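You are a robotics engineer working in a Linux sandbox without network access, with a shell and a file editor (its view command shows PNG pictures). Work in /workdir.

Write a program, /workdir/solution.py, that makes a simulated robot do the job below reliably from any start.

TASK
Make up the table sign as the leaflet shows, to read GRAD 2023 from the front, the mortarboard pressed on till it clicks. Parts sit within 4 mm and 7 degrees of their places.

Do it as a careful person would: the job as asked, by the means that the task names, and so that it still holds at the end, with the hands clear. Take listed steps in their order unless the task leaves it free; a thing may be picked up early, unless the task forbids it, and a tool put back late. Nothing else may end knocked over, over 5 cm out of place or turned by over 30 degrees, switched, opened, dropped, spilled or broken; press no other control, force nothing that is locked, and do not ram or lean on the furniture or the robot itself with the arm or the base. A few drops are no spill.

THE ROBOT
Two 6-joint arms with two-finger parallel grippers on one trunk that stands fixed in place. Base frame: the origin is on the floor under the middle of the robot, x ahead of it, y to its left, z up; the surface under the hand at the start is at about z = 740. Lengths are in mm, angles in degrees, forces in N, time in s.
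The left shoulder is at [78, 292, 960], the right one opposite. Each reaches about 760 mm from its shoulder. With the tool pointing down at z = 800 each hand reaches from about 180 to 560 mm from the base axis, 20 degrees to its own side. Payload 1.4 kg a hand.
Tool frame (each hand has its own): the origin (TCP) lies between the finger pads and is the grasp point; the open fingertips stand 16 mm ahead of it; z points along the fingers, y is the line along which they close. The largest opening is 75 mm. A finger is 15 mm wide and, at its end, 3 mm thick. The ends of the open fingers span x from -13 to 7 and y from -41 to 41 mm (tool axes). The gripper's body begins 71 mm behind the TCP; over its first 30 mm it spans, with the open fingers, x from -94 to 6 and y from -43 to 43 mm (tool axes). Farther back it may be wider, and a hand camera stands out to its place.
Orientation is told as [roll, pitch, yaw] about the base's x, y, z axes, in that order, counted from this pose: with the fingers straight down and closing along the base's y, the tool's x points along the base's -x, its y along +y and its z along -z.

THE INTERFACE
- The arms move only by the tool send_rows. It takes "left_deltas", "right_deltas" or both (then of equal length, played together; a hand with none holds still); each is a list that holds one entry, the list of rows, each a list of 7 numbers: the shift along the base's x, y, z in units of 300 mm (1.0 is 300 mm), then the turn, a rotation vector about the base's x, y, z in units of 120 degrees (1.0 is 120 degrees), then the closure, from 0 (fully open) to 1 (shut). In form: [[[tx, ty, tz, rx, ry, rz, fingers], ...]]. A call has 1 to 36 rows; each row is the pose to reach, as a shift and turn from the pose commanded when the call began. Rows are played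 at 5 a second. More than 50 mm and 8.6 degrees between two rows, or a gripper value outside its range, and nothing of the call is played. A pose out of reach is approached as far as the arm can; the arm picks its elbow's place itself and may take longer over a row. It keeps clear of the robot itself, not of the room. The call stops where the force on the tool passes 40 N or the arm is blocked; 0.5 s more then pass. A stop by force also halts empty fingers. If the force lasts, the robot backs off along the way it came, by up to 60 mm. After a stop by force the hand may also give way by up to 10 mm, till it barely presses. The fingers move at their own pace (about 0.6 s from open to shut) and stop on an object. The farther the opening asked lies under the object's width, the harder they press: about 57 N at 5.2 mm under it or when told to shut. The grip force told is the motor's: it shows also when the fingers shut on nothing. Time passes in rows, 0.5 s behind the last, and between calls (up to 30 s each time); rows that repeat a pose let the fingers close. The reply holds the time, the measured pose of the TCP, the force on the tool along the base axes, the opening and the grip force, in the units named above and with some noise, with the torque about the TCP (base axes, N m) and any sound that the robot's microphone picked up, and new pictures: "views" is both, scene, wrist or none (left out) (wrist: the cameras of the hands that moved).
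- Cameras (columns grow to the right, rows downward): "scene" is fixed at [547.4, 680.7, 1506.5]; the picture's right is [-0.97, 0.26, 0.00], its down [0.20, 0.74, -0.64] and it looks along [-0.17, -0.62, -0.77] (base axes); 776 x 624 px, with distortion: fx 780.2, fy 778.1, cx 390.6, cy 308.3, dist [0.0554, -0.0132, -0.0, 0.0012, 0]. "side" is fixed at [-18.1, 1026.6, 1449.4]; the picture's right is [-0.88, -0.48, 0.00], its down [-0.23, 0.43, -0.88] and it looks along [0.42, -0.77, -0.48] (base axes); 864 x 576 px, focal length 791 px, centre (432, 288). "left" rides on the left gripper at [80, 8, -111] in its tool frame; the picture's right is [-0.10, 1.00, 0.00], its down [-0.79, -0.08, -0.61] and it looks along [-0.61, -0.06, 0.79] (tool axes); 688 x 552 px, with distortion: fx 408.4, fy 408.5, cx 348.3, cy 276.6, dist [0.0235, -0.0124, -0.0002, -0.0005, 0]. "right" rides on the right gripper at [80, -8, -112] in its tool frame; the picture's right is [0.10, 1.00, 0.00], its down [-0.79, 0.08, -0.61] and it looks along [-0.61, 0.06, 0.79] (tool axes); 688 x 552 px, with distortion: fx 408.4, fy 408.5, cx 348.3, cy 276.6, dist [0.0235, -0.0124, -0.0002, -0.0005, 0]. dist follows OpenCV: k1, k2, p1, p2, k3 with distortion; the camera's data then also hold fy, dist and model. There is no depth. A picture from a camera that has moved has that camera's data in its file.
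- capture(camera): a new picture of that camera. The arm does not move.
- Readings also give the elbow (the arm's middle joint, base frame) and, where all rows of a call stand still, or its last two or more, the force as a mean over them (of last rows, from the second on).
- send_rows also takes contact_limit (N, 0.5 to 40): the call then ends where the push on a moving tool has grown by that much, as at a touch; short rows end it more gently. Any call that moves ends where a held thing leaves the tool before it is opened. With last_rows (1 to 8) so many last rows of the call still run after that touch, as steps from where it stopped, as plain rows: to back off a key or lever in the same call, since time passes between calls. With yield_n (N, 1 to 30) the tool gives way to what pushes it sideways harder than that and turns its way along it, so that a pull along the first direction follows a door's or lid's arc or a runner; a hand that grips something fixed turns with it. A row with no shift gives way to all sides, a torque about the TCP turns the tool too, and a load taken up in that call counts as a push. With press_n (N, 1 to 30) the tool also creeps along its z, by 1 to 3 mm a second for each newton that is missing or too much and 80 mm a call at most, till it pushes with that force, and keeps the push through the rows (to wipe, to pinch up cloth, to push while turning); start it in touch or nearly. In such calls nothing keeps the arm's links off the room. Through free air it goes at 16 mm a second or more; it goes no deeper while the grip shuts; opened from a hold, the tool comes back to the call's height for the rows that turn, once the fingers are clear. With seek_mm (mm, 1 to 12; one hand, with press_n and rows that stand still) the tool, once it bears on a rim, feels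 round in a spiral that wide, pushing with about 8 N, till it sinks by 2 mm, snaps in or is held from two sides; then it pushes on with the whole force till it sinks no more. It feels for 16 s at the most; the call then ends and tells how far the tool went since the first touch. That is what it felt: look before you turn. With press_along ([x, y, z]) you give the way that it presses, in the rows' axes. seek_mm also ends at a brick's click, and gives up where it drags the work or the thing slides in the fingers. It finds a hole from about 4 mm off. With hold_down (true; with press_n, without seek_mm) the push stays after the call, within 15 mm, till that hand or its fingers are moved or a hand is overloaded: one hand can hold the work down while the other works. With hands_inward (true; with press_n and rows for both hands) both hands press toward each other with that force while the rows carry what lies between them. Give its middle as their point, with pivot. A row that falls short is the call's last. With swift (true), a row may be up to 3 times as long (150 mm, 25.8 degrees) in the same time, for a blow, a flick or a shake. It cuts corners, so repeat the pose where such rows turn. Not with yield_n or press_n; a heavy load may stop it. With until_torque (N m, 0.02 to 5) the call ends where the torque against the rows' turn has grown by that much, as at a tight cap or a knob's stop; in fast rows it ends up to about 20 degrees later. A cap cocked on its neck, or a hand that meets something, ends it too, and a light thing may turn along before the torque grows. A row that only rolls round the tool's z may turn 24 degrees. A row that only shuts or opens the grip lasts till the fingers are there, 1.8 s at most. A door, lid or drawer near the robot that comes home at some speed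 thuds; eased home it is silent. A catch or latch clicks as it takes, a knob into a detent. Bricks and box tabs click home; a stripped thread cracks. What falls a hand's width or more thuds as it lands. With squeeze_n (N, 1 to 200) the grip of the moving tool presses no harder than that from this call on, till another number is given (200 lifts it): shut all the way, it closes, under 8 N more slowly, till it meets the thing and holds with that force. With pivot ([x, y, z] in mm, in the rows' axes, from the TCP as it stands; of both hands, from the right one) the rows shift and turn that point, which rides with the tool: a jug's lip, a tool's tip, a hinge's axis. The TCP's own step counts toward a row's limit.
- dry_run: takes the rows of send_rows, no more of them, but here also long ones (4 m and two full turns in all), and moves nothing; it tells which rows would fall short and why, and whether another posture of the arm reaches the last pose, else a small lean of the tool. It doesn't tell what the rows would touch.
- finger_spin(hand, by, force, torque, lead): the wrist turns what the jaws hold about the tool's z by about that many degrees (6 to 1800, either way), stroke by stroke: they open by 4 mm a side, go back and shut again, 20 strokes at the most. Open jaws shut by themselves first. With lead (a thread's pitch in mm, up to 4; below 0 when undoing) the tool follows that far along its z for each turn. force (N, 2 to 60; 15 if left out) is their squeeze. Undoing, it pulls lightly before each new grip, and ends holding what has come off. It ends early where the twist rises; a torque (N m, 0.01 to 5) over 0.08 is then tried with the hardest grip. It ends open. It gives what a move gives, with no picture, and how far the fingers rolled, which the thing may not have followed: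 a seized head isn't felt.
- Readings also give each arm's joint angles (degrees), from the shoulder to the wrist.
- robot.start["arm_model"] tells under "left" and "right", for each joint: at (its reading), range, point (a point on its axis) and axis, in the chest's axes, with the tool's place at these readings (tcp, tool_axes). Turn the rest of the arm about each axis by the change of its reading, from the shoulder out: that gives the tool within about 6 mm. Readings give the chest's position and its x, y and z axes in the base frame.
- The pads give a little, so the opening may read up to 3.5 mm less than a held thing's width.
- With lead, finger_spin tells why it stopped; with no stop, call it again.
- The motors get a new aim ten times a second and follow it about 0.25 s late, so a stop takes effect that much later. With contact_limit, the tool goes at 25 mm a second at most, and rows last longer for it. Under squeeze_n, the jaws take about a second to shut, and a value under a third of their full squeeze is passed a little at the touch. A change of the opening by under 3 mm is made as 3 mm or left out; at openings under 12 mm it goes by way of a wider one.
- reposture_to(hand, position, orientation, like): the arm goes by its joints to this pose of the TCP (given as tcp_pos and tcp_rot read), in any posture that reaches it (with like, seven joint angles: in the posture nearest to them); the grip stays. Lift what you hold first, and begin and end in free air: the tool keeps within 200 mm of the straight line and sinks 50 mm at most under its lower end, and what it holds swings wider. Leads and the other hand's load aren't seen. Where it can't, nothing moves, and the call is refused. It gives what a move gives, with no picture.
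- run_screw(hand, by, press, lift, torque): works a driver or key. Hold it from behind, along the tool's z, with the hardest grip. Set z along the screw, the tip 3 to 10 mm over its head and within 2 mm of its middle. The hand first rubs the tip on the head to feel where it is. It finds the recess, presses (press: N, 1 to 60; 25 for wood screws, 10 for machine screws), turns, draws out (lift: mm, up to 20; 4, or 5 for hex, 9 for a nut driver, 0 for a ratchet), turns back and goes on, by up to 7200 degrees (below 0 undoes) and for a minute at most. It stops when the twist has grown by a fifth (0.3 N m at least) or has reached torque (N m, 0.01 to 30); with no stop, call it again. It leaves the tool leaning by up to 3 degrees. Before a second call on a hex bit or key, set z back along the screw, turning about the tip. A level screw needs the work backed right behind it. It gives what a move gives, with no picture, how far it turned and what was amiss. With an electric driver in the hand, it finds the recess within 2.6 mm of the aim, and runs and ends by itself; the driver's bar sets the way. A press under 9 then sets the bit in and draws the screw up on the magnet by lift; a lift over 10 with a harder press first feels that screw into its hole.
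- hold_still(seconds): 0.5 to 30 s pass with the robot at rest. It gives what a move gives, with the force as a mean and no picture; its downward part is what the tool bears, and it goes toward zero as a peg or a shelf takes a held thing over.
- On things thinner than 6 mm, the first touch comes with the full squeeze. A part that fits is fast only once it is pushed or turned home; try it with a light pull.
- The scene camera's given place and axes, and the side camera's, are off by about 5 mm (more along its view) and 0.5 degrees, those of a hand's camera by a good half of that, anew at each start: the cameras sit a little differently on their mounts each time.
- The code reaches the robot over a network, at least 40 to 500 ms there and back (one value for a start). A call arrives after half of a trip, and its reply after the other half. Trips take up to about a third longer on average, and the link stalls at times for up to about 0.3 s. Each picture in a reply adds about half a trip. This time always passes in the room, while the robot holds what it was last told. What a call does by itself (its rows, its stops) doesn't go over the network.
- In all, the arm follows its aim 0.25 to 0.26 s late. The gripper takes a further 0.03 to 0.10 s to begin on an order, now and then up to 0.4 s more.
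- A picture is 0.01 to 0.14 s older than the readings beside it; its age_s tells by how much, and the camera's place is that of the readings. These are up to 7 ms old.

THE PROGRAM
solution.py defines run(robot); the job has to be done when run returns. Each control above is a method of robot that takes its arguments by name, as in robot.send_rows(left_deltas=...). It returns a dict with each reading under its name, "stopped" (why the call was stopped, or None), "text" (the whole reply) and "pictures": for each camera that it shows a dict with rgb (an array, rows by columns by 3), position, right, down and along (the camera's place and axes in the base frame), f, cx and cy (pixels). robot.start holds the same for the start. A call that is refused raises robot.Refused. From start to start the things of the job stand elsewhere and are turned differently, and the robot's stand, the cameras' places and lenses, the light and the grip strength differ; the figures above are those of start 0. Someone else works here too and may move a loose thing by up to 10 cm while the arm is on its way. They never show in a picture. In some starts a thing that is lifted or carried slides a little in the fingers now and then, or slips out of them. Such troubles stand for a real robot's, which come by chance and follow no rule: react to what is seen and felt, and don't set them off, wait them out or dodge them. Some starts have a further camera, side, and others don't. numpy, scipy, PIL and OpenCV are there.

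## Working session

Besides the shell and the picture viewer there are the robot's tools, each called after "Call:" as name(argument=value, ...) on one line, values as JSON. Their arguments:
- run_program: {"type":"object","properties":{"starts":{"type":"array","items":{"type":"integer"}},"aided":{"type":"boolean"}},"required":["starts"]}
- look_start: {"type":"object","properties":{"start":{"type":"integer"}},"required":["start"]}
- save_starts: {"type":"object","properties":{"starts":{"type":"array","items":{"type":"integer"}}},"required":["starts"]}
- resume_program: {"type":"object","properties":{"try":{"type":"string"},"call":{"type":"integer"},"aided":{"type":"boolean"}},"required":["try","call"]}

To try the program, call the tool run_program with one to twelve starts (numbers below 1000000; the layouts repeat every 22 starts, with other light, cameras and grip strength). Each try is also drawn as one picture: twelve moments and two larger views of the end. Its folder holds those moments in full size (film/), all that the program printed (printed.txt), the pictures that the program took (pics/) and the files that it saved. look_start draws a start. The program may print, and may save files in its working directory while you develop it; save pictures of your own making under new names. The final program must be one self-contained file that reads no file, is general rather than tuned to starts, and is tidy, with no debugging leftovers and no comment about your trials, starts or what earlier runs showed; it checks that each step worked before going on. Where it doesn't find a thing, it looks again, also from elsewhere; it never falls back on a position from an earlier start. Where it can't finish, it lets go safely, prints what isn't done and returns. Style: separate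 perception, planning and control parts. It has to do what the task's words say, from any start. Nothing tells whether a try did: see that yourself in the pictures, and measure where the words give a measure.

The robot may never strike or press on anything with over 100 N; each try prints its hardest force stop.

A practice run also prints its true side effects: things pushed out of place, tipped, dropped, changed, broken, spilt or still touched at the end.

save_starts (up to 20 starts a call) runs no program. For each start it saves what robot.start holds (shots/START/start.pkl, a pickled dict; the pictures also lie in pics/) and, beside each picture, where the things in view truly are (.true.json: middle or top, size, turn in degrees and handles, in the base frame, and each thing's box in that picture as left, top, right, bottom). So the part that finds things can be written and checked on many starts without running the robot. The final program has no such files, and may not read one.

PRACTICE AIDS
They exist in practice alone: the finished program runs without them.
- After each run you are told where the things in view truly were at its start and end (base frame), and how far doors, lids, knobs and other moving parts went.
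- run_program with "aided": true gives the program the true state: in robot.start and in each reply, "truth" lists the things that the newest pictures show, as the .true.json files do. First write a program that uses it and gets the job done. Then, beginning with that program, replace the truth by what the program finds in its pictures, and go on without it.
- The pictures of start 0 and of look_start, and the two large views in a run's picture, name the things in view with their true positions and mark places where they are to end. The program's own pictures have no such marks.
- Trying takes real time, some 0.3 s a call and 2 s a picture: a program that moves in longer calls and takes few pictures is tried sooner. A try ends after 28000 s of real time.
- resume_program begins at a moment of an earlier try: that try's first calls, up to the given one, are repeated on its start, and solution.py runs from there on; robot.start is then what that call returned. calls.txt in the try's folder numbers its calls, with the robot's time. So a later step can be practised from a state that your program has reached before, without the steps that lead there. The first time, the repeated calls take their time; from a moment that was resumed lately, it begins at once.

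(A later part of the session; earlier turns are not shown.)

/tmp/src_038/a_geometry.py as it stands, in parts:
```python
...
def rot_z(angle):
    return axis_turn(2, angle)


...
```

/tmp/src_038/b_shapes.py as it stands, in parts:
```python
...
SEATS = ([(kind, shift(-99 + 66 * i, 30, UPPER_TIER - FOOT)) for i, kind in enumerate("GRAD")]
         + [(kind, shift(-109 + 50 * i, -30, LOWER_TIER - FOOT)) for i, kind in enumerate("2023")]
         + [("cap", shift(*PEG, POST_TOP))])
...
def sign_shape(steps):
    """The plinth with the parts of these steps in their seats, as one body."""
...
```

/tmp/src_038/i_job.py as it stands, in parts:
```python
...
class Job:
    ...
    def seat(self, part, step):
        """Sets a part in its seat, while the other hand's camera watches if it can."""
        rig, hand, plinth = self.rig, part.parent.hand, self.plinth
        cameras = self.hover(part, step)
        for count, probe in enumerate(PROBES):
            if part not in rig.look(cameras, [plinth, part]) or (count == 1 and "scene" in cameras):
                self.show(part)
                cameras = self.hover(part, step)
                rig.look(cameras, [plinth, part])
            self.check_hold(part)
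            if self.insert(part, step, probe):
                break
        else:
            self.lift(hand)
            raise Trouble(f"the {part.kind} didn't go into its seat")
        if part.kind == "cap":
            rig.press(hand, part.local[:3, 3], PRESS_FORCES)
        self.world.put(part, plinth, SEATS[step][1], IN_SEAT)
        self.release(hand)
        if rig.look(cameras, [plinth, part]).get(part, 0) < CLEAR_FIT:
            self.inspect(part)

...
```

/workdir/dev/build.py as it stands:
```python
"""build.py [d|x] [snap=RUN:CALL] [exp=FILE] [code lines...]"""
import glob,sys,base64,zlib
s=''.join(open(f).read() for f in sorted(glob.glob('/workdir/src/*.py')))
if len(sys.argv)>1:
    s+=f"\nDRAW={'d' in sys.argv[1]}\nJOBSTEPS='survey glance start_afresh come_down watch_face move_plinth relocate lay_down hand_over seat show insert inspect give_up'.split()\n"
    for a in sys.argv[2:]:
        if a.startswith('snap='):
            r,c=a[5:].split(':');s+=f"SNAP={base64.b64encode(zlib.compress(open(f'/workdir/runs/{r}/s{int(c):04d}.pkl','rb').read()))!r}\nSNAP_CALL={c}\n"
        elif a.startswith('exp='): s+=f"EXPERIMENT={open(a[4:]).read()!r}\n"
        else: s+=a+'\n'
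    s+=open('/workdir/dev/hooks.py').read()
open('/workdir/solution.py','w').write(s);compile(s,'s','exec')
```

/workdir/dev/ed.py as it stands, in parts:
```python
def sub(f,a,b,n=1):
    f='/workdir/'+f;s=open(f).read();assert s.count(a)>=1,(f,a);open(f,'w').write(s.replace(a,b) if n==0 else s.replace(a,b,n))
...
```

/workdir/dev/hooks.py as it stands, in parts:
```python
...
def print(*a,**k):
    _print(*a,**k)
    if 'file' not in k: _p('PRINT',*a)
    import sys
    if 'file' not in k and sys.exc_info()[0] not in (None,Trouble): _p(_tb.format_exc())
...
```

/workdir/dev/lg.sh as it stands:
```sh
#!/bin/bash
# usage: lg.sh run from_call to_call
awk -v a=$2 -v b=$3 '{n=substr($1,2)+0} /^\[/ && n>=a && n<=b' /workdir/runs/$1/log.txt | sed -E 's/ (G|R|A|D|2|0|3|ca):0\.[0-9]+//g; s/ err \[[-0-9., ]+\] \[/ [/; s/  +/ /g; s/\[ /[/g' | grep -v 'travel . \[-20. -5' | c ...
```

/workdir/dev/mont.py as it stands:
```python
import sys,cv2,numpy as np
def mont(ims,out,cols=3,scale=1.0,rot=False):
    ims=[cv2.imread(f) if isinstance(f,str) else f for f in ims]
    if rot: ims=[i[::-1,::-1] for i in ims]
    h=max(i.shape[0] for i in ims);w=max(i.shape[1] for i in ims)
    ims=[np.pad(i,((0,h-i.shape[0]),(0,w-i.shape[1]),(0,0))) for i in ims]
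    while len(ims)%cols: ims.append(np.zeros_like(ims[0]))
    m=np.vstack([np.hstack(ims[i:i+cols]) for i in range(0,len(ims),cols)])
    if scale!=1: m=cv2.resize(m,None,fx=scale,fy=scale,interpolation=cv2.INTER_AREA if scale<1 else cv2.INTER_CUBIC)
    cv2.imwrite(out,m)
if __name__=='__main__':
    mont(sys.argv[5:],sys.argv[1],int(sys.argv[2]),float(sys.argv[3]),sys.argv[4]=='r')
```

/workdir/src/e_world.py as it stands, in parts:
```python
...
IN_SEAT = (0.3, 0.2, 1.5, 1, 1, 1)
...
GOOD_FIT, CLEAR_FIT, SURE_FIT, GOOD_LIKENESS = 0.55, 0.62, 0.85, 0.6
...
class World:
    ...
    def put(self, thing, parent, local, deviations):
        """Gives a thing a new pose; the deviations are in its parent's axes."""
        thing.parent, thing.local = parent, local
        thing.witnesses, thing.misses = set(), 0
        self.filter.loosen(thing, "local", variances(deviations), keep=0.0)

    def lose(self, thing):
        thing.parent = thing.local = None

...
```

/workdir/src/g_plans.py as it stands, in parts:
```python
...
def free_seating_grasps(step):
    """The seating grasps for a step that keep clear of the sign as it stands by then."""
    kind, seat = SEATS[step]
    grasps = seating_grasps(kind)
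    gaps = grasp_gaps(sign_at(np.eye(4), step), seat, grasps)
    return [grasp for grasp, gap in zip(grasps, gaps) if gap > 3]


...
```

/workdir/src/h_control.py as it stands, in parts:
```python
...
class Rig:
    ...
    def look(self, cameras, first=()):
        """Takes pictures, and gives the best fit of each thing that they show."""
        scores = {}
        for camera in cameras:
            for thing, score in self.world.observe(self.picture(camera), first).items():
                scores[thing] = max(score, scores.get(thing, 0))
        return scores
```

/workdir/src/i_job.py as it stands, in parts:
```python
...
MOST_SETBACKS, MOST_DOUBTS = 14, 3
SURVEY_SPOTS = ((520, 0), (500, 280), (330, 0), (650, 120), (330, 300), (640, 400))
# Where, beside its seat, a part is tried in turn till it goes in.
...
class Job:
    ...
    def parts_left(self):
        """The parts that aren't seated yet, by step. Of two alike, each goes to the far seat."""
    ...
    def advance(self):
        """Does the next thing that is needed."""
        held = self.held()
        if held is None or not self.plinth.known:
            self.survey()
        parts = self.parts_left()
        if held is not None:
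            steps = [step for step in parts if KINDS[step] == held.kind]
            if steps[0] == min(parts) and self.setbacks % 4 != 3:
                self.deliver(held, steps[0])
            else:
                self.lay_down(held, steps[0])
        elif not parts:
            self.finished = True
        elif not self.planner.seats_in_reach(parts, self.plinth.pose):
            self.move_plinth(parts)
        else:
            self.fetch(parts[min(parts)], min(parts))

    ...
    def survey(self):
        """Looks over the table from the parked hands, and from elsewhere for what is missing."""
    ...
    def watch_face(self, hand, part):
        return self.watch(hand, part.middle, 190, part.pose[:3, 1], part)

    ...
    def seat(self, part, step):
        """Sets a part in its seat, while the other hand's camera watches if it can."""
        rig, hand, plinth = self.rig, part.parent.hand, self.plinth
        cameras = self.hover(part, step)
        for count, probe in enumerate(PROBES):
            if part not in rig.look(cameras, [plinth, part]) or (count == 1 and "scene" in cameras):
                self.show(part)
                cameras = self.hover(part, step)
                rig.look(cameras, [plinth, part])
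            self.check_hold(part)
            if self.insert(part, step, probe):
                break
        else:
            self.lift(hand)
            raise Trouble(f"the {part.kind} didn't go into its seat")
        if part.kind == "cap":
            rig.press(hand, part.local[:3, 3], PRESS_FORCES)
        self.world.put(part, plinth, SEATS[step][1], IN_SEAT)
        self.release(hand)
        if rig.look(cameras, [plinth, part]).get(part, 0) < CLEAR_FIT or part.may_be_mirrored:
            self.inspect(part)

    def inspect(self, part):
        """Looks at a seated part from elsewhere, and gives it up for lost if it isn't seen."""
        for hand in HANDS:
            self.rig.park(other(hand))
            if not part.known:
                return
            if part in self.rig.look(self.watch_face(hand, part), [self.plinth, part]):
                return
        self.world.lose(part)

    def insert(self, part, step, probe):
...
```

```bash
cd /workdir && dev/lg.sh 043_start293 520 760 170 | grep -v -e glide -e travel | head -190
```

```text
[523 0] pic 204 scene pl:0.84 1.6s
[523 0] pic 205 left 0.7s
[523 0] pic 206 right pl:0.74 0.9s
[523 0] SURVEY
[525 950] pic 207 scene pl:0.82 1.0s
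[526 950] pic 208 left 0.0s
[527 950] pic 209 right pl:0.90 0.7s
[527 950] GLANCE left 
[529 957] pic 210 left pl:0.86 0.2s
[530 957] pic 211 scene pl:0.80 0.9s
[531 963] GLANCE right 
[533 968] pic 212 right pl:0.86 0.2s
[534 968] pic 213 scene pl:0.85 1.6s
[535 975] GLANCE left plinth
[537 979] pic 214 left pl:0.88 0.2s
[538 979] pic 215 scene 1.2s
[539 986] GLANCE right plinth
[541 990] pic 216 right 1.4s
[542 990] pic 217 scene pl:0.82 1.0s
[543 998] GLANCE left plinth
[545 1001] pic 218 left 0.0s
[546 1001] pic 219 scene 1.0s
[547 1005] GLANCE right plinth
[549 1008] pic 220 right pl:0.98 0.1s
[550 1008] pic 221 scene pl:0.81 0.6s
[551 1012] GLANCE left plinth
[553 1016] pic 222 left pl:0.84 1.4s
[554 1016] pic 223 scene pl:0.82 1.0s
[555 1023] GLANCE right plinth
[557 1027] pic 224 right pl:0.79 0.1s
[558 1027] pic 225 scene pl:0.79 1.7s
[559 1034] GLANCE left plinth
[561 1038] pic 226 left 0.0s
[562 1038] pic 227 scene 0.5s
[563 1044] GLANCE right plinth
[565 1048] pic 228 right pl:0.83 1.2s
[566 1048] pic 229 scene pl:0.81 1.0s
[567 1055] GLANCE left plinth
[569 1058] pic 230 left 0.0s
[570 1058] pic 231 scene pl:0.83 1.0s
[571 1062] GLANCE right plinth
[573 1065] pic 232 right pl:0.98 0.1s
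[574 1065] pic 233 scene pl:0.82 1.0s
[575 1070] GLANCE left plinth
[577 1074] pic 234 left 0.0s
[578 1074] pic 235 scene pl:0.82 2.2s
[579 1080] GLANCE right plinth
[581 1084] pic 236 right 0.0s
[582 1084] pic 237 scene pl:0.81 1.1s
[583 1090] PRINT Trouble: can't find the 3
[583 1090] SURVEY
[584 1090] pic 238 scene pl:0.82 0.6s
[585 1090] pic 239 left 0.1s
[586 1090] pic 240 right pl:0.94 0.7s
[586 1090] GLANCE left 
[588 1096] pic 241 left pl:0.84 0.2s
[589 1096] pic 242 scene pl:0.79 1.3s
[590 1103] GLANCE right 
[592 1108] pic 243 right pl:0.83 0.8s
[593 1108] pic 244 scene pl:0.82 1.9s
[594 1116] GLANCE left plinth
[596 1120] pic 245 left pl:0.87 0.2s
[597 1120] pic 246 scene 0.9s
[598 1126] GLANCE right plinth
[600 1131] pic 247 right pl:0.84 0.8s
[601 1131] pic 248 scene pl:0.81 1.7s
[602 1139] GLANCE left plinth
[604 1142] pic 249 left 0.0s
[605 1142] pic 250 scene pl:0.82 2.2s
[606 1148] GLANCE right plinth
[608 1150] pic 251 right pl:0.99 0.7s
[609 1150] pic 252 scene pl:0.82 1.0s
[610 1155] GLANCE left plinth
[612 1159] pic 253 left pl:0.86 0.7s
[613 1159] pic 254 scene 1.3s
[614 1165] GLANCE right plinth
[616 1169] pic 255 right pl:0.86 1.3s
[617 1169] pic 256 scene pl:0.80 1.4s
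[618 1177] GLANCE left plinth
[620 1181] pic 257 left 0.0s
[621 1181] pic 258 scene pl:0.76 1.0s
[622 1188] GLANCE right plinth
[624 1192] pic 259 right pl:0.86 1.7s
[625 1192] pic 260 scene pl:0.80 1.0s
[626 1199] GLANCE left plinth
[628 1201] pic 261 left ('NEW', ['3']) 0.4s
[629 1201] pic 262 scene pl:0.83 0.1s
[630 1204] WATCH_FACE left 3
[632 1208] pic 263 left 3*:0.77 pl:0.87 3[247.7 362.7 758.1]@178 0.2s
[632 1208] confirm 3 True
[633 1212] COME_DOWN 3 left y[-4, 0, 10]z[0.94, 0.0, 0.34]c+1o38 m27
[635 1215] pic 264 scene pl:0.82 0.1s
[636 1215] pic 265 left 3*:0.72 3[247.5 363.2 758.1]@165 0.0s
[638 1217] pic 266 left 3*:0.71 3[247.5 363.3 758.1]@160 0.0s
[641 1222] grip l 16.0 15.2 True moved [-1.6 0.1 -0.8 0.1 0.1 -0. ]
[643 1224] pic 267 left 3*:0.57 3held[0.7 0.1 -0.4 0.1 -0.2 -0.3] 0.1s
[643 1224] HAND_OVER 3 y[0, 0, 47]z[-0.0, -0.0, -1.0]c+0o30 m52
[644 1227] !! send_rows stopped in row 11 (left hand): the held thing left the tool; the commanded pose is now the measured one ['stopped in row 11 (left hand): the held 
[644 1227] PRINT Trouble: the 3 slipped from the left hand
[644 1227] SURVEY
[647 1232] pic 268 scene pl:0.83 0.9s
[648 1232] pic 269 left 1.5s
[649 1232] pic 270 right pl:0.85 0.7s
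[649 1232] GLANCE left 
[651 1239] pic 271 left ('NEW', ['3']) 0.5s
[652 1239] pic 272 scene pl:0.82 0.1s
[653 1243] COME_DOWN 3 left x[0, 3, 8]z[-0.0, -0.98, 0.17]c+1o58 m29
[655 1247] pic 273 scene pl:0.79 0.1s
[656 1247] pic 274 left 3*:0.89 3[241.4 284.4 748. ]@-92 0.1s
[658 1250] pic 275 left 3*:0.86 3[241.4 284.4 748. ]@-92 0.1s
[660 1253] grip l 36.0 35.1 True moved [-0.2 0.1 -0.1 0. 0. 0. ]
[662 1255] pic 276 left 3*:0.86 3held[0.5 0. 0.1 0.6 0.1 -0.4] 0.1s
[662 1255] HAND_OVER 3 y[0, 0, 47]z[-0.0, -0.0, -1.0]c+0o30 m46
[664 1260] pic 277 left 3*:0.84 3held[0.6 0. -0. 0.6 0.4 -0.3] 0.2s
[668 1270] pic 278 right 3*:0.73 3held[0.6 0. -0.1 0.6 0.1 -0.3] 0.1s
[669 1270] pic 279 left 3*:0.87 3held[0.6 0.1 -0.1 0.6 0.2 -0.3] 0.1s
[671 1272] pic 280 right 3*:0.76 3held[0.5 0.1 -0. 0.5 0.2 -0.3] 0.1s
[673 1276] grip r 16.0 15.5 True moved [-0. 0.4 -0.2 -0.1 -0.1 -0.4]
[676 1279] pic 281 left 3*:0.88 3held[-0. -0. 0.3 0.1 -0.1 0.2] 0.2s
[677 1279] pic 282 right 3*:0.73 3held[0.7 -0.5 0.1 0.5 0.3 0.2] 0.1s
[677 1279] SEAT 3 7
[681 1293] pic 283 right pl*:0.81 3*:0.73 3seat[-0.6 -1.9 46.4 0.1 0.6 0.4] 0.1s
[681 1293] WATCH_FACE left 3
[683 1298] pic 284 left pl*:0.81 3*:0.80 3seat[-0.8 -1.8 46.2 0.1 0.6 0.3] 0.2s
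[684 1298] pic 285 right pl*:0.81 3*:0.73 3seat[-0.6 -1.7 46.2 0.1 0.6 0.4] 0.1s
[684 1298] INSERT 3 7 
[686 1300] pic 286 right pl*:0.84 3*:0.71 3seat[-1.3 -0.9 21.7 -0.1 0.3 0.1] 0.1s
[692 1309] pic 287 left pl*:0.81 3*:0.70 3seat[0. 0. 0.7 0.6 -0.1 -0.1] 0.3s
[693 1309] pic 288 right pl*:0.91 3*:0.73 3seat[0. -0.1 0.4 0.1 0. -0.1] 0.1s
[693 1309] INSPECT 3
[694 1315] WATCH_FACE left 3
[696 1318] pic 289 left pl*:0.93 3*:0.79 3seat[0. -0.1 0.4 0.1 -0. -0.1] 0.2s
[696 1318] SURVEY
[698 1323] pic 290 scene pl:0.81 0.1s
[699 1323] pic 291 left 0.0s
[700 1323] pic 292 right pl:0.92 0.1s
[700 1323] RELOCATE cap 8
[700 1323] COME_DOWN cap right x[0, 0, 16]z[-0.0, -0.0, -1.0]c+0o75 m30
[702 1327] pic 293 scene pl:0.82 0.1s
[703 1327] pic 294 right ca*:0.92 pl:0.97 cap[359.3 -297.1 751.6]@-114 0.1s
[705 1330] pic 295 right ca*:0.90 cap[359.3 -297.1 751.6]@-114 0.0s
[710 1338] grip r 54.0 52.9 True moved [1. -0.4 -0.5 0. -0.3 -0. ]
[712 1340] pic 296 right ca*:0.89 pl:0.98 capheld[-0.1 -0.1 -0.1 -0. -0.2 -0.2] 0.1s
[712 1340] LAY_DOWN cap 8 
[718 1352] pic 297 right ca*:0.90 cap[369.8 -299.7 751.7]@0 0.1s
[718 1352] SURVEY
[720 1356] pic 298 scene pl:0.82 0.1s
[721 1356] pic 299 left 0.0s
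[722 1356] pic 300 right pl:0.86 0.1s
[722 1356] COME_DOWN cap right x[0, 0, 16]z[-0.0, -0.0, -1.0]c+0o75 m27
[724 1362] pic 301 scene pl:0.81 0.1s
[725 1362] pic 302 right ca*:0.95 cap[370.2 -299.4 751.7]@0 0.1s
[727 1364] pic 303 right ca*:0.95 cap[370.2 -299.4 751.8]@0 0.1s
[729 1368] grip r 54.0 52.9 True moved [-0.7 -0. -1. -0. 0.3 0.1]
[731 1370] pic 304 right ca*:0.88 capheld[-0.1 0. -0.3 -0.3 0. 0.1] 0.1s
[731 1370] SEAT cap 8
[733 1378] pic 305 right ca*:0.89 | MISS capseat[0.2 0.7 46. -0.3 0. -0.4] 0.0s
[733 1378] WATCH_FACE left cap
[735 1384] pic 306 left pl*:0.81 ca*:0.62 capseat[0.4 0.6 45.7 0.1 -0.4 -0.3] 0.2s
[736 1384] pic 307 right ca*:0.87 | MISS capseat[0.4 0.7 45.7 -0.1 -0.3 -0.3] 0.0s
[736 1384] INSERT cap 8 
[738 1386] pic 308 right ca*:0.87 | MISS capseat[-0.1 1. 18.3 0.5 -0.3 -0. ] 0.0s
[744 1398] press r (array([-1.4, 0. , 23.6]), (10, 15, 20, 25, 30, 35)) {} moved [-0.7 -0.2 -1.9 0.1 0.1 0.1] F [1. 0.6 2.9]
[747 1401] pic 309 left pl*:0.84 ca*:0.78 capseat[-0. -0. 0.5 0. -0.1 0.6] 0.1s
[748 1401] pic 310 right ca*:0.93 | MISS capseat[0.1 0. 0.5 -0. -0.2 0.4] 0.0s
[748 1401] SURVEY
[751 1412] pic 311 scene pl:0.80 0.0s
[752 1412] pic 312 left 0.0s
[753 1412] pic 313 right pl:0.85 0.1s
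[753 1412] PRINT The sign is made up.
```

```bash
cd /workdir/runs/043_start293 && python3 ../../dev/mont.py /tmp/m.jpg 3 0.62 n o204_scene.jpg o205_left.jpg o206_right.jpg o210_left.jpg o261_left.jpg o263_left.jpg; ls film
```

```text
00_857s.png
01_958s.png
02_992s.png
03_1028s.png
04_1066s.png
05_1090s.png
06_1132s.png
07_1160s.png
08_1202s.png
09_1247s.png
10_1327s.png
11_1413s.png
```

View /tmp/m.jpg

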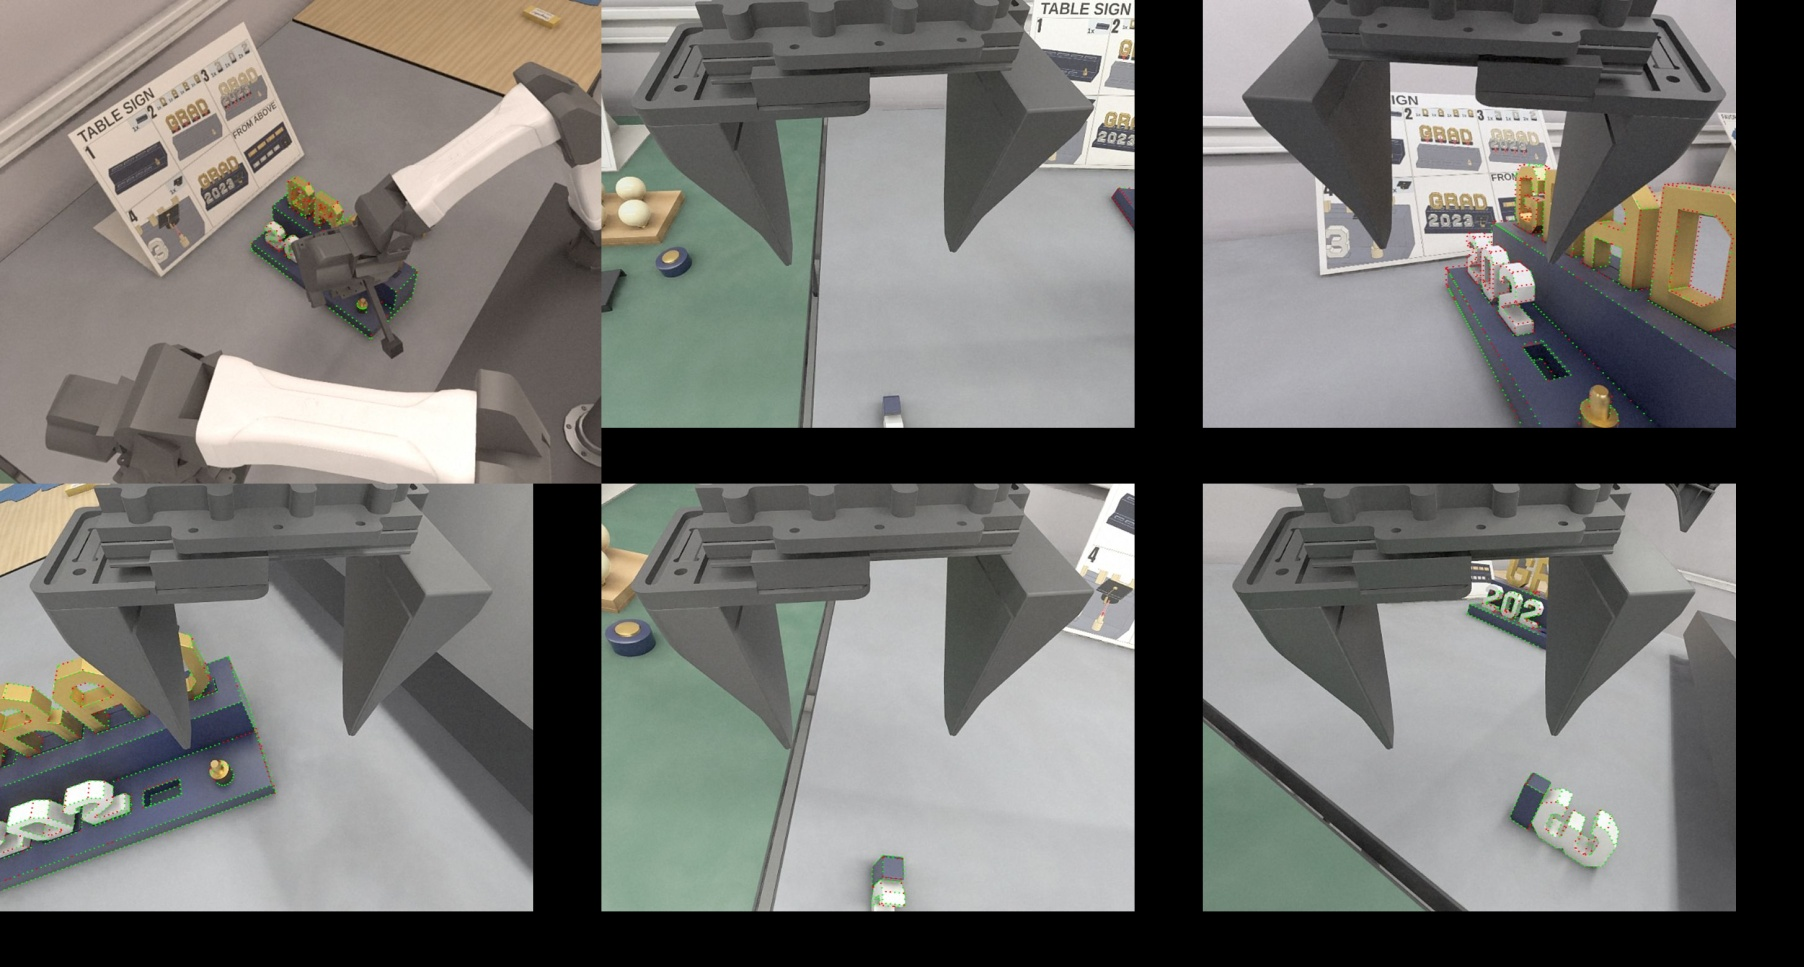

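```bash
cd /workdir && grep -n "SEATS =" -A6 src/b_shapes.py; grep -n "def sign_shape" -B2 -A14 src/b_shapes.py; cat dev/ex_pull.py; python3 - <<'EOF'
exec(open('/workdir/dev/ed.py').read())
sub('src/i_job.py','''SURVEY_SPOTS = ((520, 0), (500, 280), (330, 0), (650, 120), (330, 300), (640, 400))''','''SURVEY_SPOTS = ((520, 0), (500, 280), (330, 0), (250, 350), (650, 120), (380, 420), (640, 400))''')
EOF
```

```text
51:SEATS = ([(kind, shift(-99 + 66 * i, 30, UPPER_TIER - FOOT)) for i, kind in enumerate("GRAD")]
52-         + [(kind, shift(-109 + 50 * i, -30, LOWER_TIER - FOOT)) for i, kind in enumerate("2023")]
53-         + [("cap", shift(*PEG, POST_TOP))])
54-KINDS = [kind for kind, _ in SEATS]
55-
56-
57-class Shape:
236-
237-@functools.lru_cache(None)
238:def sign_shape(steps):
239-    """The plinth with the parts of these steps in their seats, as one body."""
240-    plinth = shape_of("plinth")
241-    bodies = [(plinth, np.eye(4))] + [(shape_of(KINDS[step]), SEATS[step][1]) for step in steps]
242-
243-    def gaps(points):
244-        return np.array([shape.distance(apply(inverse(T), points)) for shape, T in bodies])
245-
246-    def paint(points):
247-        paints = [shape.paint(apply(inverse(T), points)) for shape, T in bodies]
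248-        return np.choose(gaps(points).argmin(0), paints)
249-
250-    high = np.max([apply(T, shape.high) for shape, T in bodies], 0)
251-    return Shape(plinth.low, high, lambda points: gaps(points).min(0), plinth.edges, paint)
def _adv(job):
    job.survey()
    for part in job.world.parts:
        for hand in HANDS: job.rig.park(hand)
        job.rig.look(CAMERAS)
        if not part.known: _print(part.kind,'unknown');continue
        T0=part.pose;m0=part.middle;keep={}
        orig=job.planner.pull
        def spy(p): keep['p']=orig(p);return keep['p']
        job.planner.pull=spy
        ok=job.attempt(job.pull,part);del job.planner.pull
        p=keep['p']
        if p is None: continue
        job.survey()
        twins=[t for t in job.world.parts if t.kind==part.kind and t.known]
        t=min(twins,key=lambda t:np.linalg.norm(t.middle-m0-p.way),default=None)
        tool=T0@p.reach.grasp.local
        _print(part.kind,m0[:2].round(),p.reach.hand[0],'tip',(apply(tool,16*Z)-m0).round(),'lean %.0f'%(np.arccos(min(1,-tool[2,2]))/RAD),'way',p.way[:2].round(),'got',t and difference(t.pose,T0)[5].round(),t and (t.middle-m0).round())
    job.finished=True
Job.advance=_adv
```

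```bash
cd /workdir && cat > dev/ex_mirror.py <<'EOF'
_todo={0,3,5,6,7}-{5};_true=list(SEATS);_fetch=Job.fetch;_inspect=Job.inspect;_seat=Job.seat
def _f(job,part,step):
    if step in _todo: SEATS[step]=(_true[step][0],_true[step][1]@rot_z(180));free_seating_grasps.cache_clear()
    return _fetch(job,part,step)
def _s(job,part,step):
    _seat(job,part,step)
    if step in _todo and part.parent is job.plinth:
        _todo.discard(step);SEATS[step]=_true[step];free_seating_grasps.cache_clear();sign_shape.cache_clear()
        job.world.put(part,job.plinth,SEATS[step][1],IN_SEAT);part.may_be_mirrored=True;print('EXP seated backwards',part.kind)
        if step%2: job.inspect(part)
        else: job.world.lose(part)
Job.fetch=_f;Job.seat=_s
EOF
python3 dev/build.py d exp=dev/ex_mirror.py "CALL_CAP=1400" "CPU_CAP=700"
```

```text
(no output)
```

Call:
run_program(starts=[0,1,2,4])

```text
start 0: the program ran to its end; ended at 1057 s after 588 calls; force stops 0; side effects: none; picture: runs/044_start0/film.png
truly, at the start (base frame, mm): sign plinth middle [482.0, 68.0, 779.0], turned -13.0 degrees; g-shaped letter middle [671.0, -337.0, 748.0], turned -71.0 degrees; r-shaped letter middle [591.0, 206.0, 748.0], turned -89.0 degrees; a-shaped letter middle [563.0, -223.0, 748.0], turned -84.0 degrees; d-shaped letter middle [630.0, 311.0, 748.0], turned -104.0 degrees; two-shaped numeral middle [575.0, -154.0, 748.0], turned -87.0 degrees; zero-shaped numeral middle [441.0, 313.0, 748.0], turned -62.0 degrees; two-shaped numeral middle [471.0, 231.0, 748.0], turned -109.0 degrees; three-shaped numeral middle [358.0, -300.0, 748.0], turned -63.0 degrees; mortarboard middle [516.0, -76.0, 751.0], turned 167.0 degrees
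truly, at the end (base frame, mm): sign plinth middle [359.0, 50.0, 779.0], turned 47.0 degrees; g-shaped letter middle [270.0, -2.0, 846.0], turned 47.0 degrees; r-shaped letter middle [315.0, 46.0, 846.0], turned 48.0 degrees; a-shaped letter middle [360.0, 95.0, 846.0], turned 47.0 degrees; d-shaped letter middle [404.0, 143.0, 846.0], turned 47.0 degrees; two-shaped numeral middle [375.0, 23.0, 781.0], turned 47.0 degrees; zero-shaped numeral middle [342.0, -14.0, 781.0], turned 47.0 degrees; two-shaped numeral middle [308.0, -50.0, 781.0], turned 47.0 degrees; three-shaped numeral middle [409.0, 60.0, 781.0], turned 48.0 degrees; mortarboard middle [458.0, 100.0, 791.0], turned 47.0 degrees
EXP seated backwards G
EXP seated backwards D
EXP seated backwards 2
EXP seated backwards 3
The sign is made up.
calls 588 pics 251 clock 1056 cpu 97

start 1: the program ran to its end; ended at 1251 s after 742 calls; force stops 0; side effects: none; picture: runs/044_start1/film.png
truly, at the start (base frame, mm): sign plinth middle [450.0, -1.0, 779.0], turned 180.0 degrees; g-shaped letter middle [576.0, -414.0, 748.0], turned -90.0 degrees; r-shaped letter middle [584.0, 134.0, 748.0], turned -79.0 degrees; a-shaped letter middle [624.0, -264.0, 748.0], turned -104.0 degrees; d-shaped letter middle [701.0, 173.0, 748.0], turned -101.0 degrees; two-shaped numeral middle [509.0, -206.0, 748.0], turned -89.0 degrees; zero-shaped numeral middle [480.0, 217.0, 748.0], turned -76.0 degrees; two-shaped numeral middle [583.0, 229.0, 748.0], turned -124.0 degrees; three-shaped numeral middle [380.0, -248.0, 748.0], turned -88.0 degrees; mortarboard middle [392.0, -150.0, 751.0], turned -138.0 degrees
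truly, at the end (base frame, mm): sign plinth middle [339.0, 103.0, 779.0], turned 120.0 degrees; g-shaped letter middle [362.0, 2.0, 846.0], turned 120.0 degrees; r-shaped letter middle [329.0, 59.0, 846.0], turned 120.0 degrees; a-shaped letter middle [297.0, 117.0, 846.0], turned 120.0 degrees; d-shaped letter middle [264.0, 174.0, 846.0], turned 120.0 degrees; two-shaped numeral middle [370.0, 110.0, 781.0], turned 120.0 degrees; zero-shaped numeral middle [394.0, 66.0, 781.0], turned 120.0 degrees; two-shaped numeral middle [419.0, 23.0, 781.0], turned 120.0 degrees; three-shaped numeral middle [345.0, 153.0, 781.0], turned 119.0 degrees; mortarboard middle [320.0, 212.0, 791.0], turned 120.0 degrees
EXP seated backwards G
EXP seated backwards D
Trouble: the 0 has slid in the fingers
EXP seated backwards 2
EXP seated backwards 3
The sign is made up.
calls 742 pics 308 clock 1250 cpu 98

start 2: the program ran to its end; ended at 1350 s after 697 calls; force stops 0; side effects: none; picture: runs/044_start2/film.png
truly, at the start (base frame, mm): sign plinth middle [516.0, 48.0, 779.0], turned -89.0 degrees; g-shaped letter middle [605.0, -293.0, 748.0], turned -122.0 degrees; r-shaped letter middle [562.0, 271.0, 748.0], turned -97.0 degrees; a-shaped letter middle [610.0, -167.0, 748.0], turned -49.0 degrees; d-shaped letter middle [577.0, 398.0, 748.0], turned -114.0 degrees; two-shaped numeral middle [399.0, -189.0, 748.0], turned -112.0 degrees; zero-shaped numeral middle [435.0, 334.0, 748.0], turned -103.0 degrees; two-shaped numeral middle [388.0, 223.0, 748.0], turned -123.0 degrees; three-shaped numeral middle [487.0, -186.0, 748.0], turned -75.0 degrees; mortarboard middle [390.0, -44.0, 751.0], turned 177.0 degrees
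truly, at the end (base frame, mm): sign plinth middle [354.0, 41.0, 779.0], turned -68.0 degrees; g-shaped letter middle [343.0, 144.0, 846.0], turned 113.0 degrees; r-shaped letter middle [368.0, 83.0, 846.0], turned -68.0 degrees; a-shaped letter middle [394.0, 22.0, 846.0], turned -68.0 degrees; d-shaped letter middle [419.0, -39.0, 846.0], turned -68.0 degrees; two-shaped numeral middle [284.0, 131.0, 781.0], turned -68.0 degrees; zero-shaped numeral middle [303.0, 84.0, 781.0], turned -68.0 degrees; two-shaped numeral middle [322.0, 38.0, 781.0], turned -67.0 degrees; three-shaped numeral middle [341.0, -8.0, 781.0], turned -68.0 degrees; mortarboard middle [358.0, -69.0, 791.0], turned -67.0 degrees
EXP seated backwards G
EXP seated backwards D
EXP seated backwards 2
EXP seated backwards 3
The sign is made up.
calls 697 pics 274 clock 1349 cpu 110

start 4: the program ran to its end; ended at 1168 s after 669 calls; force stops 0; side effects: none; picture: runs/044_start4/film.png
truly, at the start (base frame, mm): sign plinth middle [372.0, -19.0, 779.0], turned -152.0 degrees; g-shaped letter middle [577.0, -365.0, 748.0], turned -94.0 degrees; r-shaped letter middle [626.0, 142.0, 748.0], turned -81.0 degrees; a-shaped letter middle [568.0, -265.0, 748.0], turned -89.0 degrees; d-shaped letter middle [621.0, 262.0, 748.0], turned -105.0 degrees; two-shaped numeral middle [546.0, -187.0, 748.0], turned -83.0 degrees; zero-shaped numeral middle [512.0, 269.0, 748.0], turned -111.0 degrees; two-shaped numeral middle [413.0, 164.0, 748.0], turned -89.0 degrees; three-shaped numeral middle [452.0, -252.0, 748.0], turned -102.0 degrees; mortarboard middle [329.0, -245.0, 751.0], turned -15.0 degrees
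truly, at the end (base frame, mm): sign plinth middle [426.0, -82.0, 779.0], turned -148.0 degrees; g-shaped letter middle [526.0, -54.0, 846.0], turned -147.0 degrees; r-shaped letter middle [470.0, -90.0, 846.0], turned -148.0 degrees; a-shaped letter middle [415.0, -125.0, 846.0], turned -148.0 degrees; d-shaped letter middle [359.0, -161.0, 846.0], turned -147.0 degrees; two-shaped numeral middle [502.0, 2.0, 781.0], turned -148.0 degrees; zero-shaped numeral middle [460.0, -25.0, 781.0], turned -147.0 degrees; two-shaped numeral middle [418.0, -52.0, 781.0], turned -148.0 degrees; three-shaped numeral middle [376.0, -79.0, 781.0], turned -148.0 degrees; mortarboard middle [318.0, -106.0, 791.0], turned -147.0 degrees
Trouble: the plinth isn't where it was
EXP seated backwards G
EXP seated backwards D
EXP seated backwards 2
EXP seated backwards 3
The sign is made up.
calls 669 pics 278 clock 1168 cpu 98
```

```bash
cd /workdir && grep -n "EXP seated\|MIRRORED\|NEW" runs/044_start2/log.txt | cut -c1-170 | head -30; for s in 0 1 4; do echo; grep  "EXP seated\|MIRRORED" runs/044_start$s/log.txt | cut -c1-100; done
```

```text
2:[0 0]    pic 1 scene    ('NEW', ['R', 'D', '2', '0', '3', 'cap'])  2.8s
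4:[0 0]    pic 2 left R:0.72 0:0.84 ca:0.79   ('NEW', ['2'])  3.8s
11:[6 18]    pic 5 left 2:0.80 0:0.85 D:0.84 R:0.70   ('NEW', ['plinth'])  1.4s
12:[7 18]    pic 6 right 2:0.64 ca:0.69 3:0.71 pl:0.71   ('NEW', ['G'])  2.4s
32:[21 59]    pic 13 right 3:0.67 G:0.73   ('NEW', ['A'])  0.7s
141:[118 245] PRINT EXP seated backwards G
147:[122 253]    pic 49 left 2:0.88 0:0.84 D:0.82 pl:0.64   ('NEW', ['G'])  0.4s
308:[271 523] PRINT EXP seated backwards D
313:[274 533]    MIRRORED D left 0.84
524:[463 899] PRINT EXP seated backwards 2
533:[469 912]    MIRRORED 2 left 0.76
534:[469 912]    pic 191 left 3:0.73 pl:0.83   ('NEW', ['2'])  0.2s
675:[594 1142] PRINT EXP seated backwards 3
680:[597 1152]    MIRRORED 3 left 0.79

[67 119] PRINT EXP seated backwards G
[74 146]    MIRRORED G left 0.68
[238 434] PRINT EXP seated backwards D
[241 444]    MIRRORED D left 0.83
[414 739] PRINT EXP seated backwards 2
[417 750]    MIRRORED 2 scene 0.69
[495 884] PRINT EXP seated backwards 3
[498 897]    MIRRORED 3 left 0.74

[85 150] PRINT EXP seated backwards G
[88 159]    MIRRORED G scene 0.75
[284 500] PRINT EXP seated backwards D
[287 512]    MIRRORED D left 0.85
[514 886] PRINT EXP seated backwards 2
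[517 896]    MIRRORED 2 scene 0.77
[625 1063] PRINT EXP seated backwards 3
[627 1067]    MIRRORED 3 left 0.69

[77 140] PRINT EXP seated backwards G
[80 149]    MIRRORED G scene 0.79
[317 563] PRINT EXP seated backwards D
[320 570]    MIRRORED D left 0.80
[514 900] PRINT EXP seated backwards 2
[521 917]    MIRRORED 2 left 0.66
[596 1040] PRINT EXP seated backwards 3
[598 1044]    MIRRORED 3 left 0.70
```

```bash
cd /workdir && cat > /tmp/e3.py <<'EOF'
exec(open('/workdir/dev/ed.py').read())
sub('src/i_job.py','''.get(part, 0) < CLEAR_FIT or part.may_be_mirrored:''','''.get(part, 0) < CLEAR_FIT:''')
sub('src/i_job.py','''            self.survey()
        parts = self.parts_left()
''','''            self.survey()
        for part in self.world.parts:
            if held is None and part.may_be_mirrored and part.parent is self.plinth:
                return self.inspect(part)
        parts = self.parts_left()
''')
sub('src/i_job.py','''            if part in self.rig.look(self.watch_face(hand, part), [self.plinth, part]):
                return
''','''            if part in self.rig.look(self.watch_face(hand, part), [self.plinth, part]):
                part.may_be_mirrored = False
                return
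''')
sub('dev/ex_mirror.py','''        if step%2: job.inspect(part)
        else: job.world.lose(part)
''','''        if step%2==0: job.world.lose(part)
''')
EOF
python3 /tmp/e3.py; awk 'length>100 {print FILENAME": "FNR": "length}' src/*.py;  python3 dev/build.py d exp=dev/ex_mirror.py "CALL_CAP=1400" "CPU_CAP=700"
```

```text
(no output)
```

Call:
run_program(starts=[2,5,9,10])

```text
start 2: the program ran to its end; ended at 1590 s after 829 calls; force stops 0; side effects: none; picture: runs/045_start2/film.png
truly, at the start (base frame, mm): sign plinth middle [516.0, 48.0, 779.0], turned -89.0 degrees; g-shaped letter middle [605.0, -293.0, 748.0], turned -122.0 degrees; r-shaped letter middle [562.0, 271.0, 748.0], turned -97.0 degrees; a-shaped letter middle [610.0, -167.0, 748.0], turned -49.0 degrees; d-shaped letter middle [577.0, 398.0, 748.0], turned -114.0 degrees; two-shaped numeral middle [399.0, -189.0, 748.0], turned -112.0 degrees; zero-shaped numeral middle [435.0, 334.0, 748.0], turned -103.0 degrees; two-shaped numeral middle [388.0, 223.0, 748.0], turned -123.0 degrees; three-shaped numeral middle [487.0, -186.0, 748.0], turned -75.0 degrees; mortarboard middle [390.0, -44.0, 751.0], turned 177.0 degrees
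truly, at the end (base frame, mm): sign plinth middle [360.0, 62.0, 779.0], turned -70.0 degrees; g-shaped letter middle [354.0, 165.0, 846.0], turned -70.0 degrees; r-shaped letter middle [377.0, 104.0, 846.0], turned -70.0 degrees; a-shaped letter middle [400.0, 42.0, 846.0], turned -69.0 degrees; d-shaped letter middle [423.0, -20.0, 846.0], turned -69.0 degrees; two-shaped numeral middle [294.0, 154.0, 781.0], turned -69.0 degrees; zero-shaped numeral middle [311.0, 107.0, 781.0], turned -69.0 degrees; two-shaped numeral middle [329.0, 60.0, 781.0], turned -70.0 degrees; three-shaped numeral middle [346.0, 14.0, 781.0], turned -69.0 degrees; mortarboard middle [361.0, -49.0, 791.0], turned -69.0 degrees
Trouble: the left hand missed the plinth
EXP seated backwards G
EXP seated backwards D
EXP seated backwards 2
EXP seated backwards 3
The sign is made up.
calls 829 pics 343 clock 1589 cpu 135

start 5: the program ran to its end; ended at 1983 s after 981 calls; force stops 0; side effects: none; picture: runs/045_start5/film.png
truly, at the start (base frame, mm): sign plinth middle [474.0, 8.0, 779.0], turned 170.0 degrees; g-shaped letter middle [711.0, -365.0, 748.0], turned -97.0 degrees; r-shaped letter middle [548.0, 169.0, 748.0], turned -98.0 degrees; a-shaped letter middle [558.0, -301.0, 748.0], turned -73.0 degrees; d-shaped letter middle [627.0, 288.0, 748.0], turned -116.0 degrees; two-shaped numeral middle [389.0, -209.0, 748.0], turned -91.0 degrees; zero-shaped numeral middle [330.0, 215.0, 748.0], turned -97.0 degrees; two-shaped numeral middle [409.0, 155.0, 748.0], turned -82.0 degrees; three-shaped numeral middle [513.0, -404.0, 748.0], turned -45.0 degrees; mortarboard middle [337.0, -140.0, 751.0], turned -95.0 degrees
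truly, at the end (base frame, mm): sign plinth middle [323.0, -4.0, 779.0], turned 109.0 degrees; g-shaped letter middle [328.0, -107.0, 846.0], turned 109.0 degrees; r-shaped letter middle [306.0, -45.0, 846.0], turned 109.0 degrees; a-shaped letter middle [284.0, 17.0, 846.0], turned 109.0 degrees; d-shaped letter middle [263.0, 79.0, 846.0], turned 109.0 degrees; two-shaped numeral middle [355.0, -3.0, 781.0], turned 109.0 degrees; zero-shaped numeral middle [371.0, -50.0, 781.0], turned 109.0 degrees; two-shaped numeral middle [387.0, -97.0, 781.0], turned 109.0 degrees; three-shaped numeral middle [338.0, 45.0, 781.0], turned 109.0 degrees; mortarboard middle [325.0, 107.0, 791.0], turned 109.0 degrees
EXP seated backwards G
Trouble: the R isn't where it was
EXP seated backwards D
EXP seated backwards 2
Trouble: found no way to move the 2
Trouble: found no way to move the 2
Trouble: found no way to move the 2
Trouble: the left arm didn't get there: left hand out of reach, approached as far as the arm can
Trouble: can't find the 2
Trouble: can't find the 2
Trouble: the left arm didn't get there: left hand out of reach, approached as far as the arm can
Trouble: can't find the 2
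EXP seated backwards 3
The sign is made up.
calls 981 pics 452 clock 1982 cpu 336

start 9: the program ran to its end; ended at 1408 s after 801 calls; force stops 0; side effects: none; picture: runs/045_start9/film.png
truly, at the start (base frame, mm): sign plinth middle [572.0, -80.0, 779.0], turned -93.0 degrees; g-shaped letter middle [589.0, -405.0, 748.0], turned -128.0 degrees; r-shaped letter middle [629.0, 157.0, 748.0], turned -97.0 degrees; a-shaped letter middle [565.0, -310.0, 748.0], turned -92.0 degrees; d-shaped letter middle [584.0, 256.0, 748.0], turned -100.0 degrees; two-shaped numeral middle [329.0, -236.0, 748.0], turned -76.0 degrees; zero-shaped numeral middle [467.0, 241.0, 748.0], turned -75.0 degrees; two-shaped numeral middle [479.0, 168.0, 748.0], turned -92.0 degrees; three-shaped numeral middle [402.0, -310.0, 748.0], turned -83.0 degrees; mortarboard middle [424.0, -169.0, 751.0], turned -11.0 degrees
truly, at the end (base frame, mm): sign plinth middle [363.0, -27.0, 779.0], turned -74.0 degrees; g-shaped letter middle [365.0, 76.0, 846.0], turned -74.0 degrees; r-shaped letter middle [383.0, 13.0, 846.0], turned -74.0 degrees; a-shaped letter middle [400.0, -51.0, 846.0], turned -74.0 degrees; d-shaped letter middle [419.0, -114.0, 846.0], turned -74.0 degrees; two-shaped numeral middle [304.0, 70.0, 781.0], turned -74.0 degrees; zero-shaped numeral middle [318.0, 21.0, 781.0], turned -73.0 degrees; two-shaped numeral middle [331.0, -27.0, 781.0], turned -74.0 degrees; three-shaped numeral middle [345.0, -75.0, 781.0], turned -74.0 degrees; mortarboard middle [354.0, -138.0, 791.0], turned -74.0 degrees
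EXP seated backwards G
Trouble: the G isn't where it was
Trouble: found no way to move the G
Trouble: found no way to move the G
Trouble: can't find the G
EXP seated backwards D
EXP seated backwards 2
Trouble: can't find the 2
EXP seated backwards 3
The sign is made up.
calls 801 pics 345 clock 1408 cpu 176

start 10: the program ran to its end; ended at 1295 s after 723 calls; force stops 0; side effects: none; picture: runs/045_start10/film.png
truly, at the start (base frame, mm): sign plinth middle [449.0, -90.0, 779.0], turned 175.0 degrees; g-shaped letter middle [598.0, -482.0, 748.0], turned -75.0 degrees; r-shaped letter middle [651.0, 70.0, 748.0], turned -79.0 degrees; a-shaped letter middle [660.0, -280.0, 748.0], turned -53.0 degrees; d-shaped letter middle [660.0, 161.0, 748.0], turned -87.0 degrees; two-shaped numeral middle [347.0, -262.0, 748.0], turned -108.0 degrees; zero-shaped numeral middle [547.0, 185.0, 748.0], turned -78.0 degrees; two-shaped numeral middle [399.0, 59.0, 748.0], turned -82.0 degrees; three-shaped numeral middle [466.0, -365.0, 748.0], turned -113.0 degrees; mortarboard middle [474.0, -257.0, 751.0], turned 59.0 degrees
truly, at the end (base frame, mm): sign plinth middle [449.0, -90.0, 779.0], turned 175.0 degrees; g-shaped letter middle [545.0, -129.0, 846.0], turned 174.0 degrees; r-shaped letter middle [479.0, -123.0, 846.0], turned 175.0 degrees; a-shaped letter middle [413.0, -117.0, 846.0], turned 174.0 degrees; d-shaped letter middle [347.0, -111.0, 846.0], turned 174.0 degrees; two-shaped numeral middle [461.0, -61.0, 781.0], turned 175.0 degrees; zero-shaped numeral middle [511.0, -66.0, 781.0], turned 175.0 degrees; two-shaped numeral middle [560.0, -70.0, 781.0], turned 175.0 degrees; three-shaped numeral middle [411.0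, -57.0, 781.0], turned 174.0 degrees; mortarboard middle [349.0, -43.0, 791.0], turned 175.0 degrees
EXP seated backwards G
Trouble: the A isn't where it was
EXP seated backwards D
EXP seated backwards 2
EXP seated backwards 3
Trouble: can't find the 3
The sign is made up.
calls 723 pics 303 clock 1294 cpu 100
```

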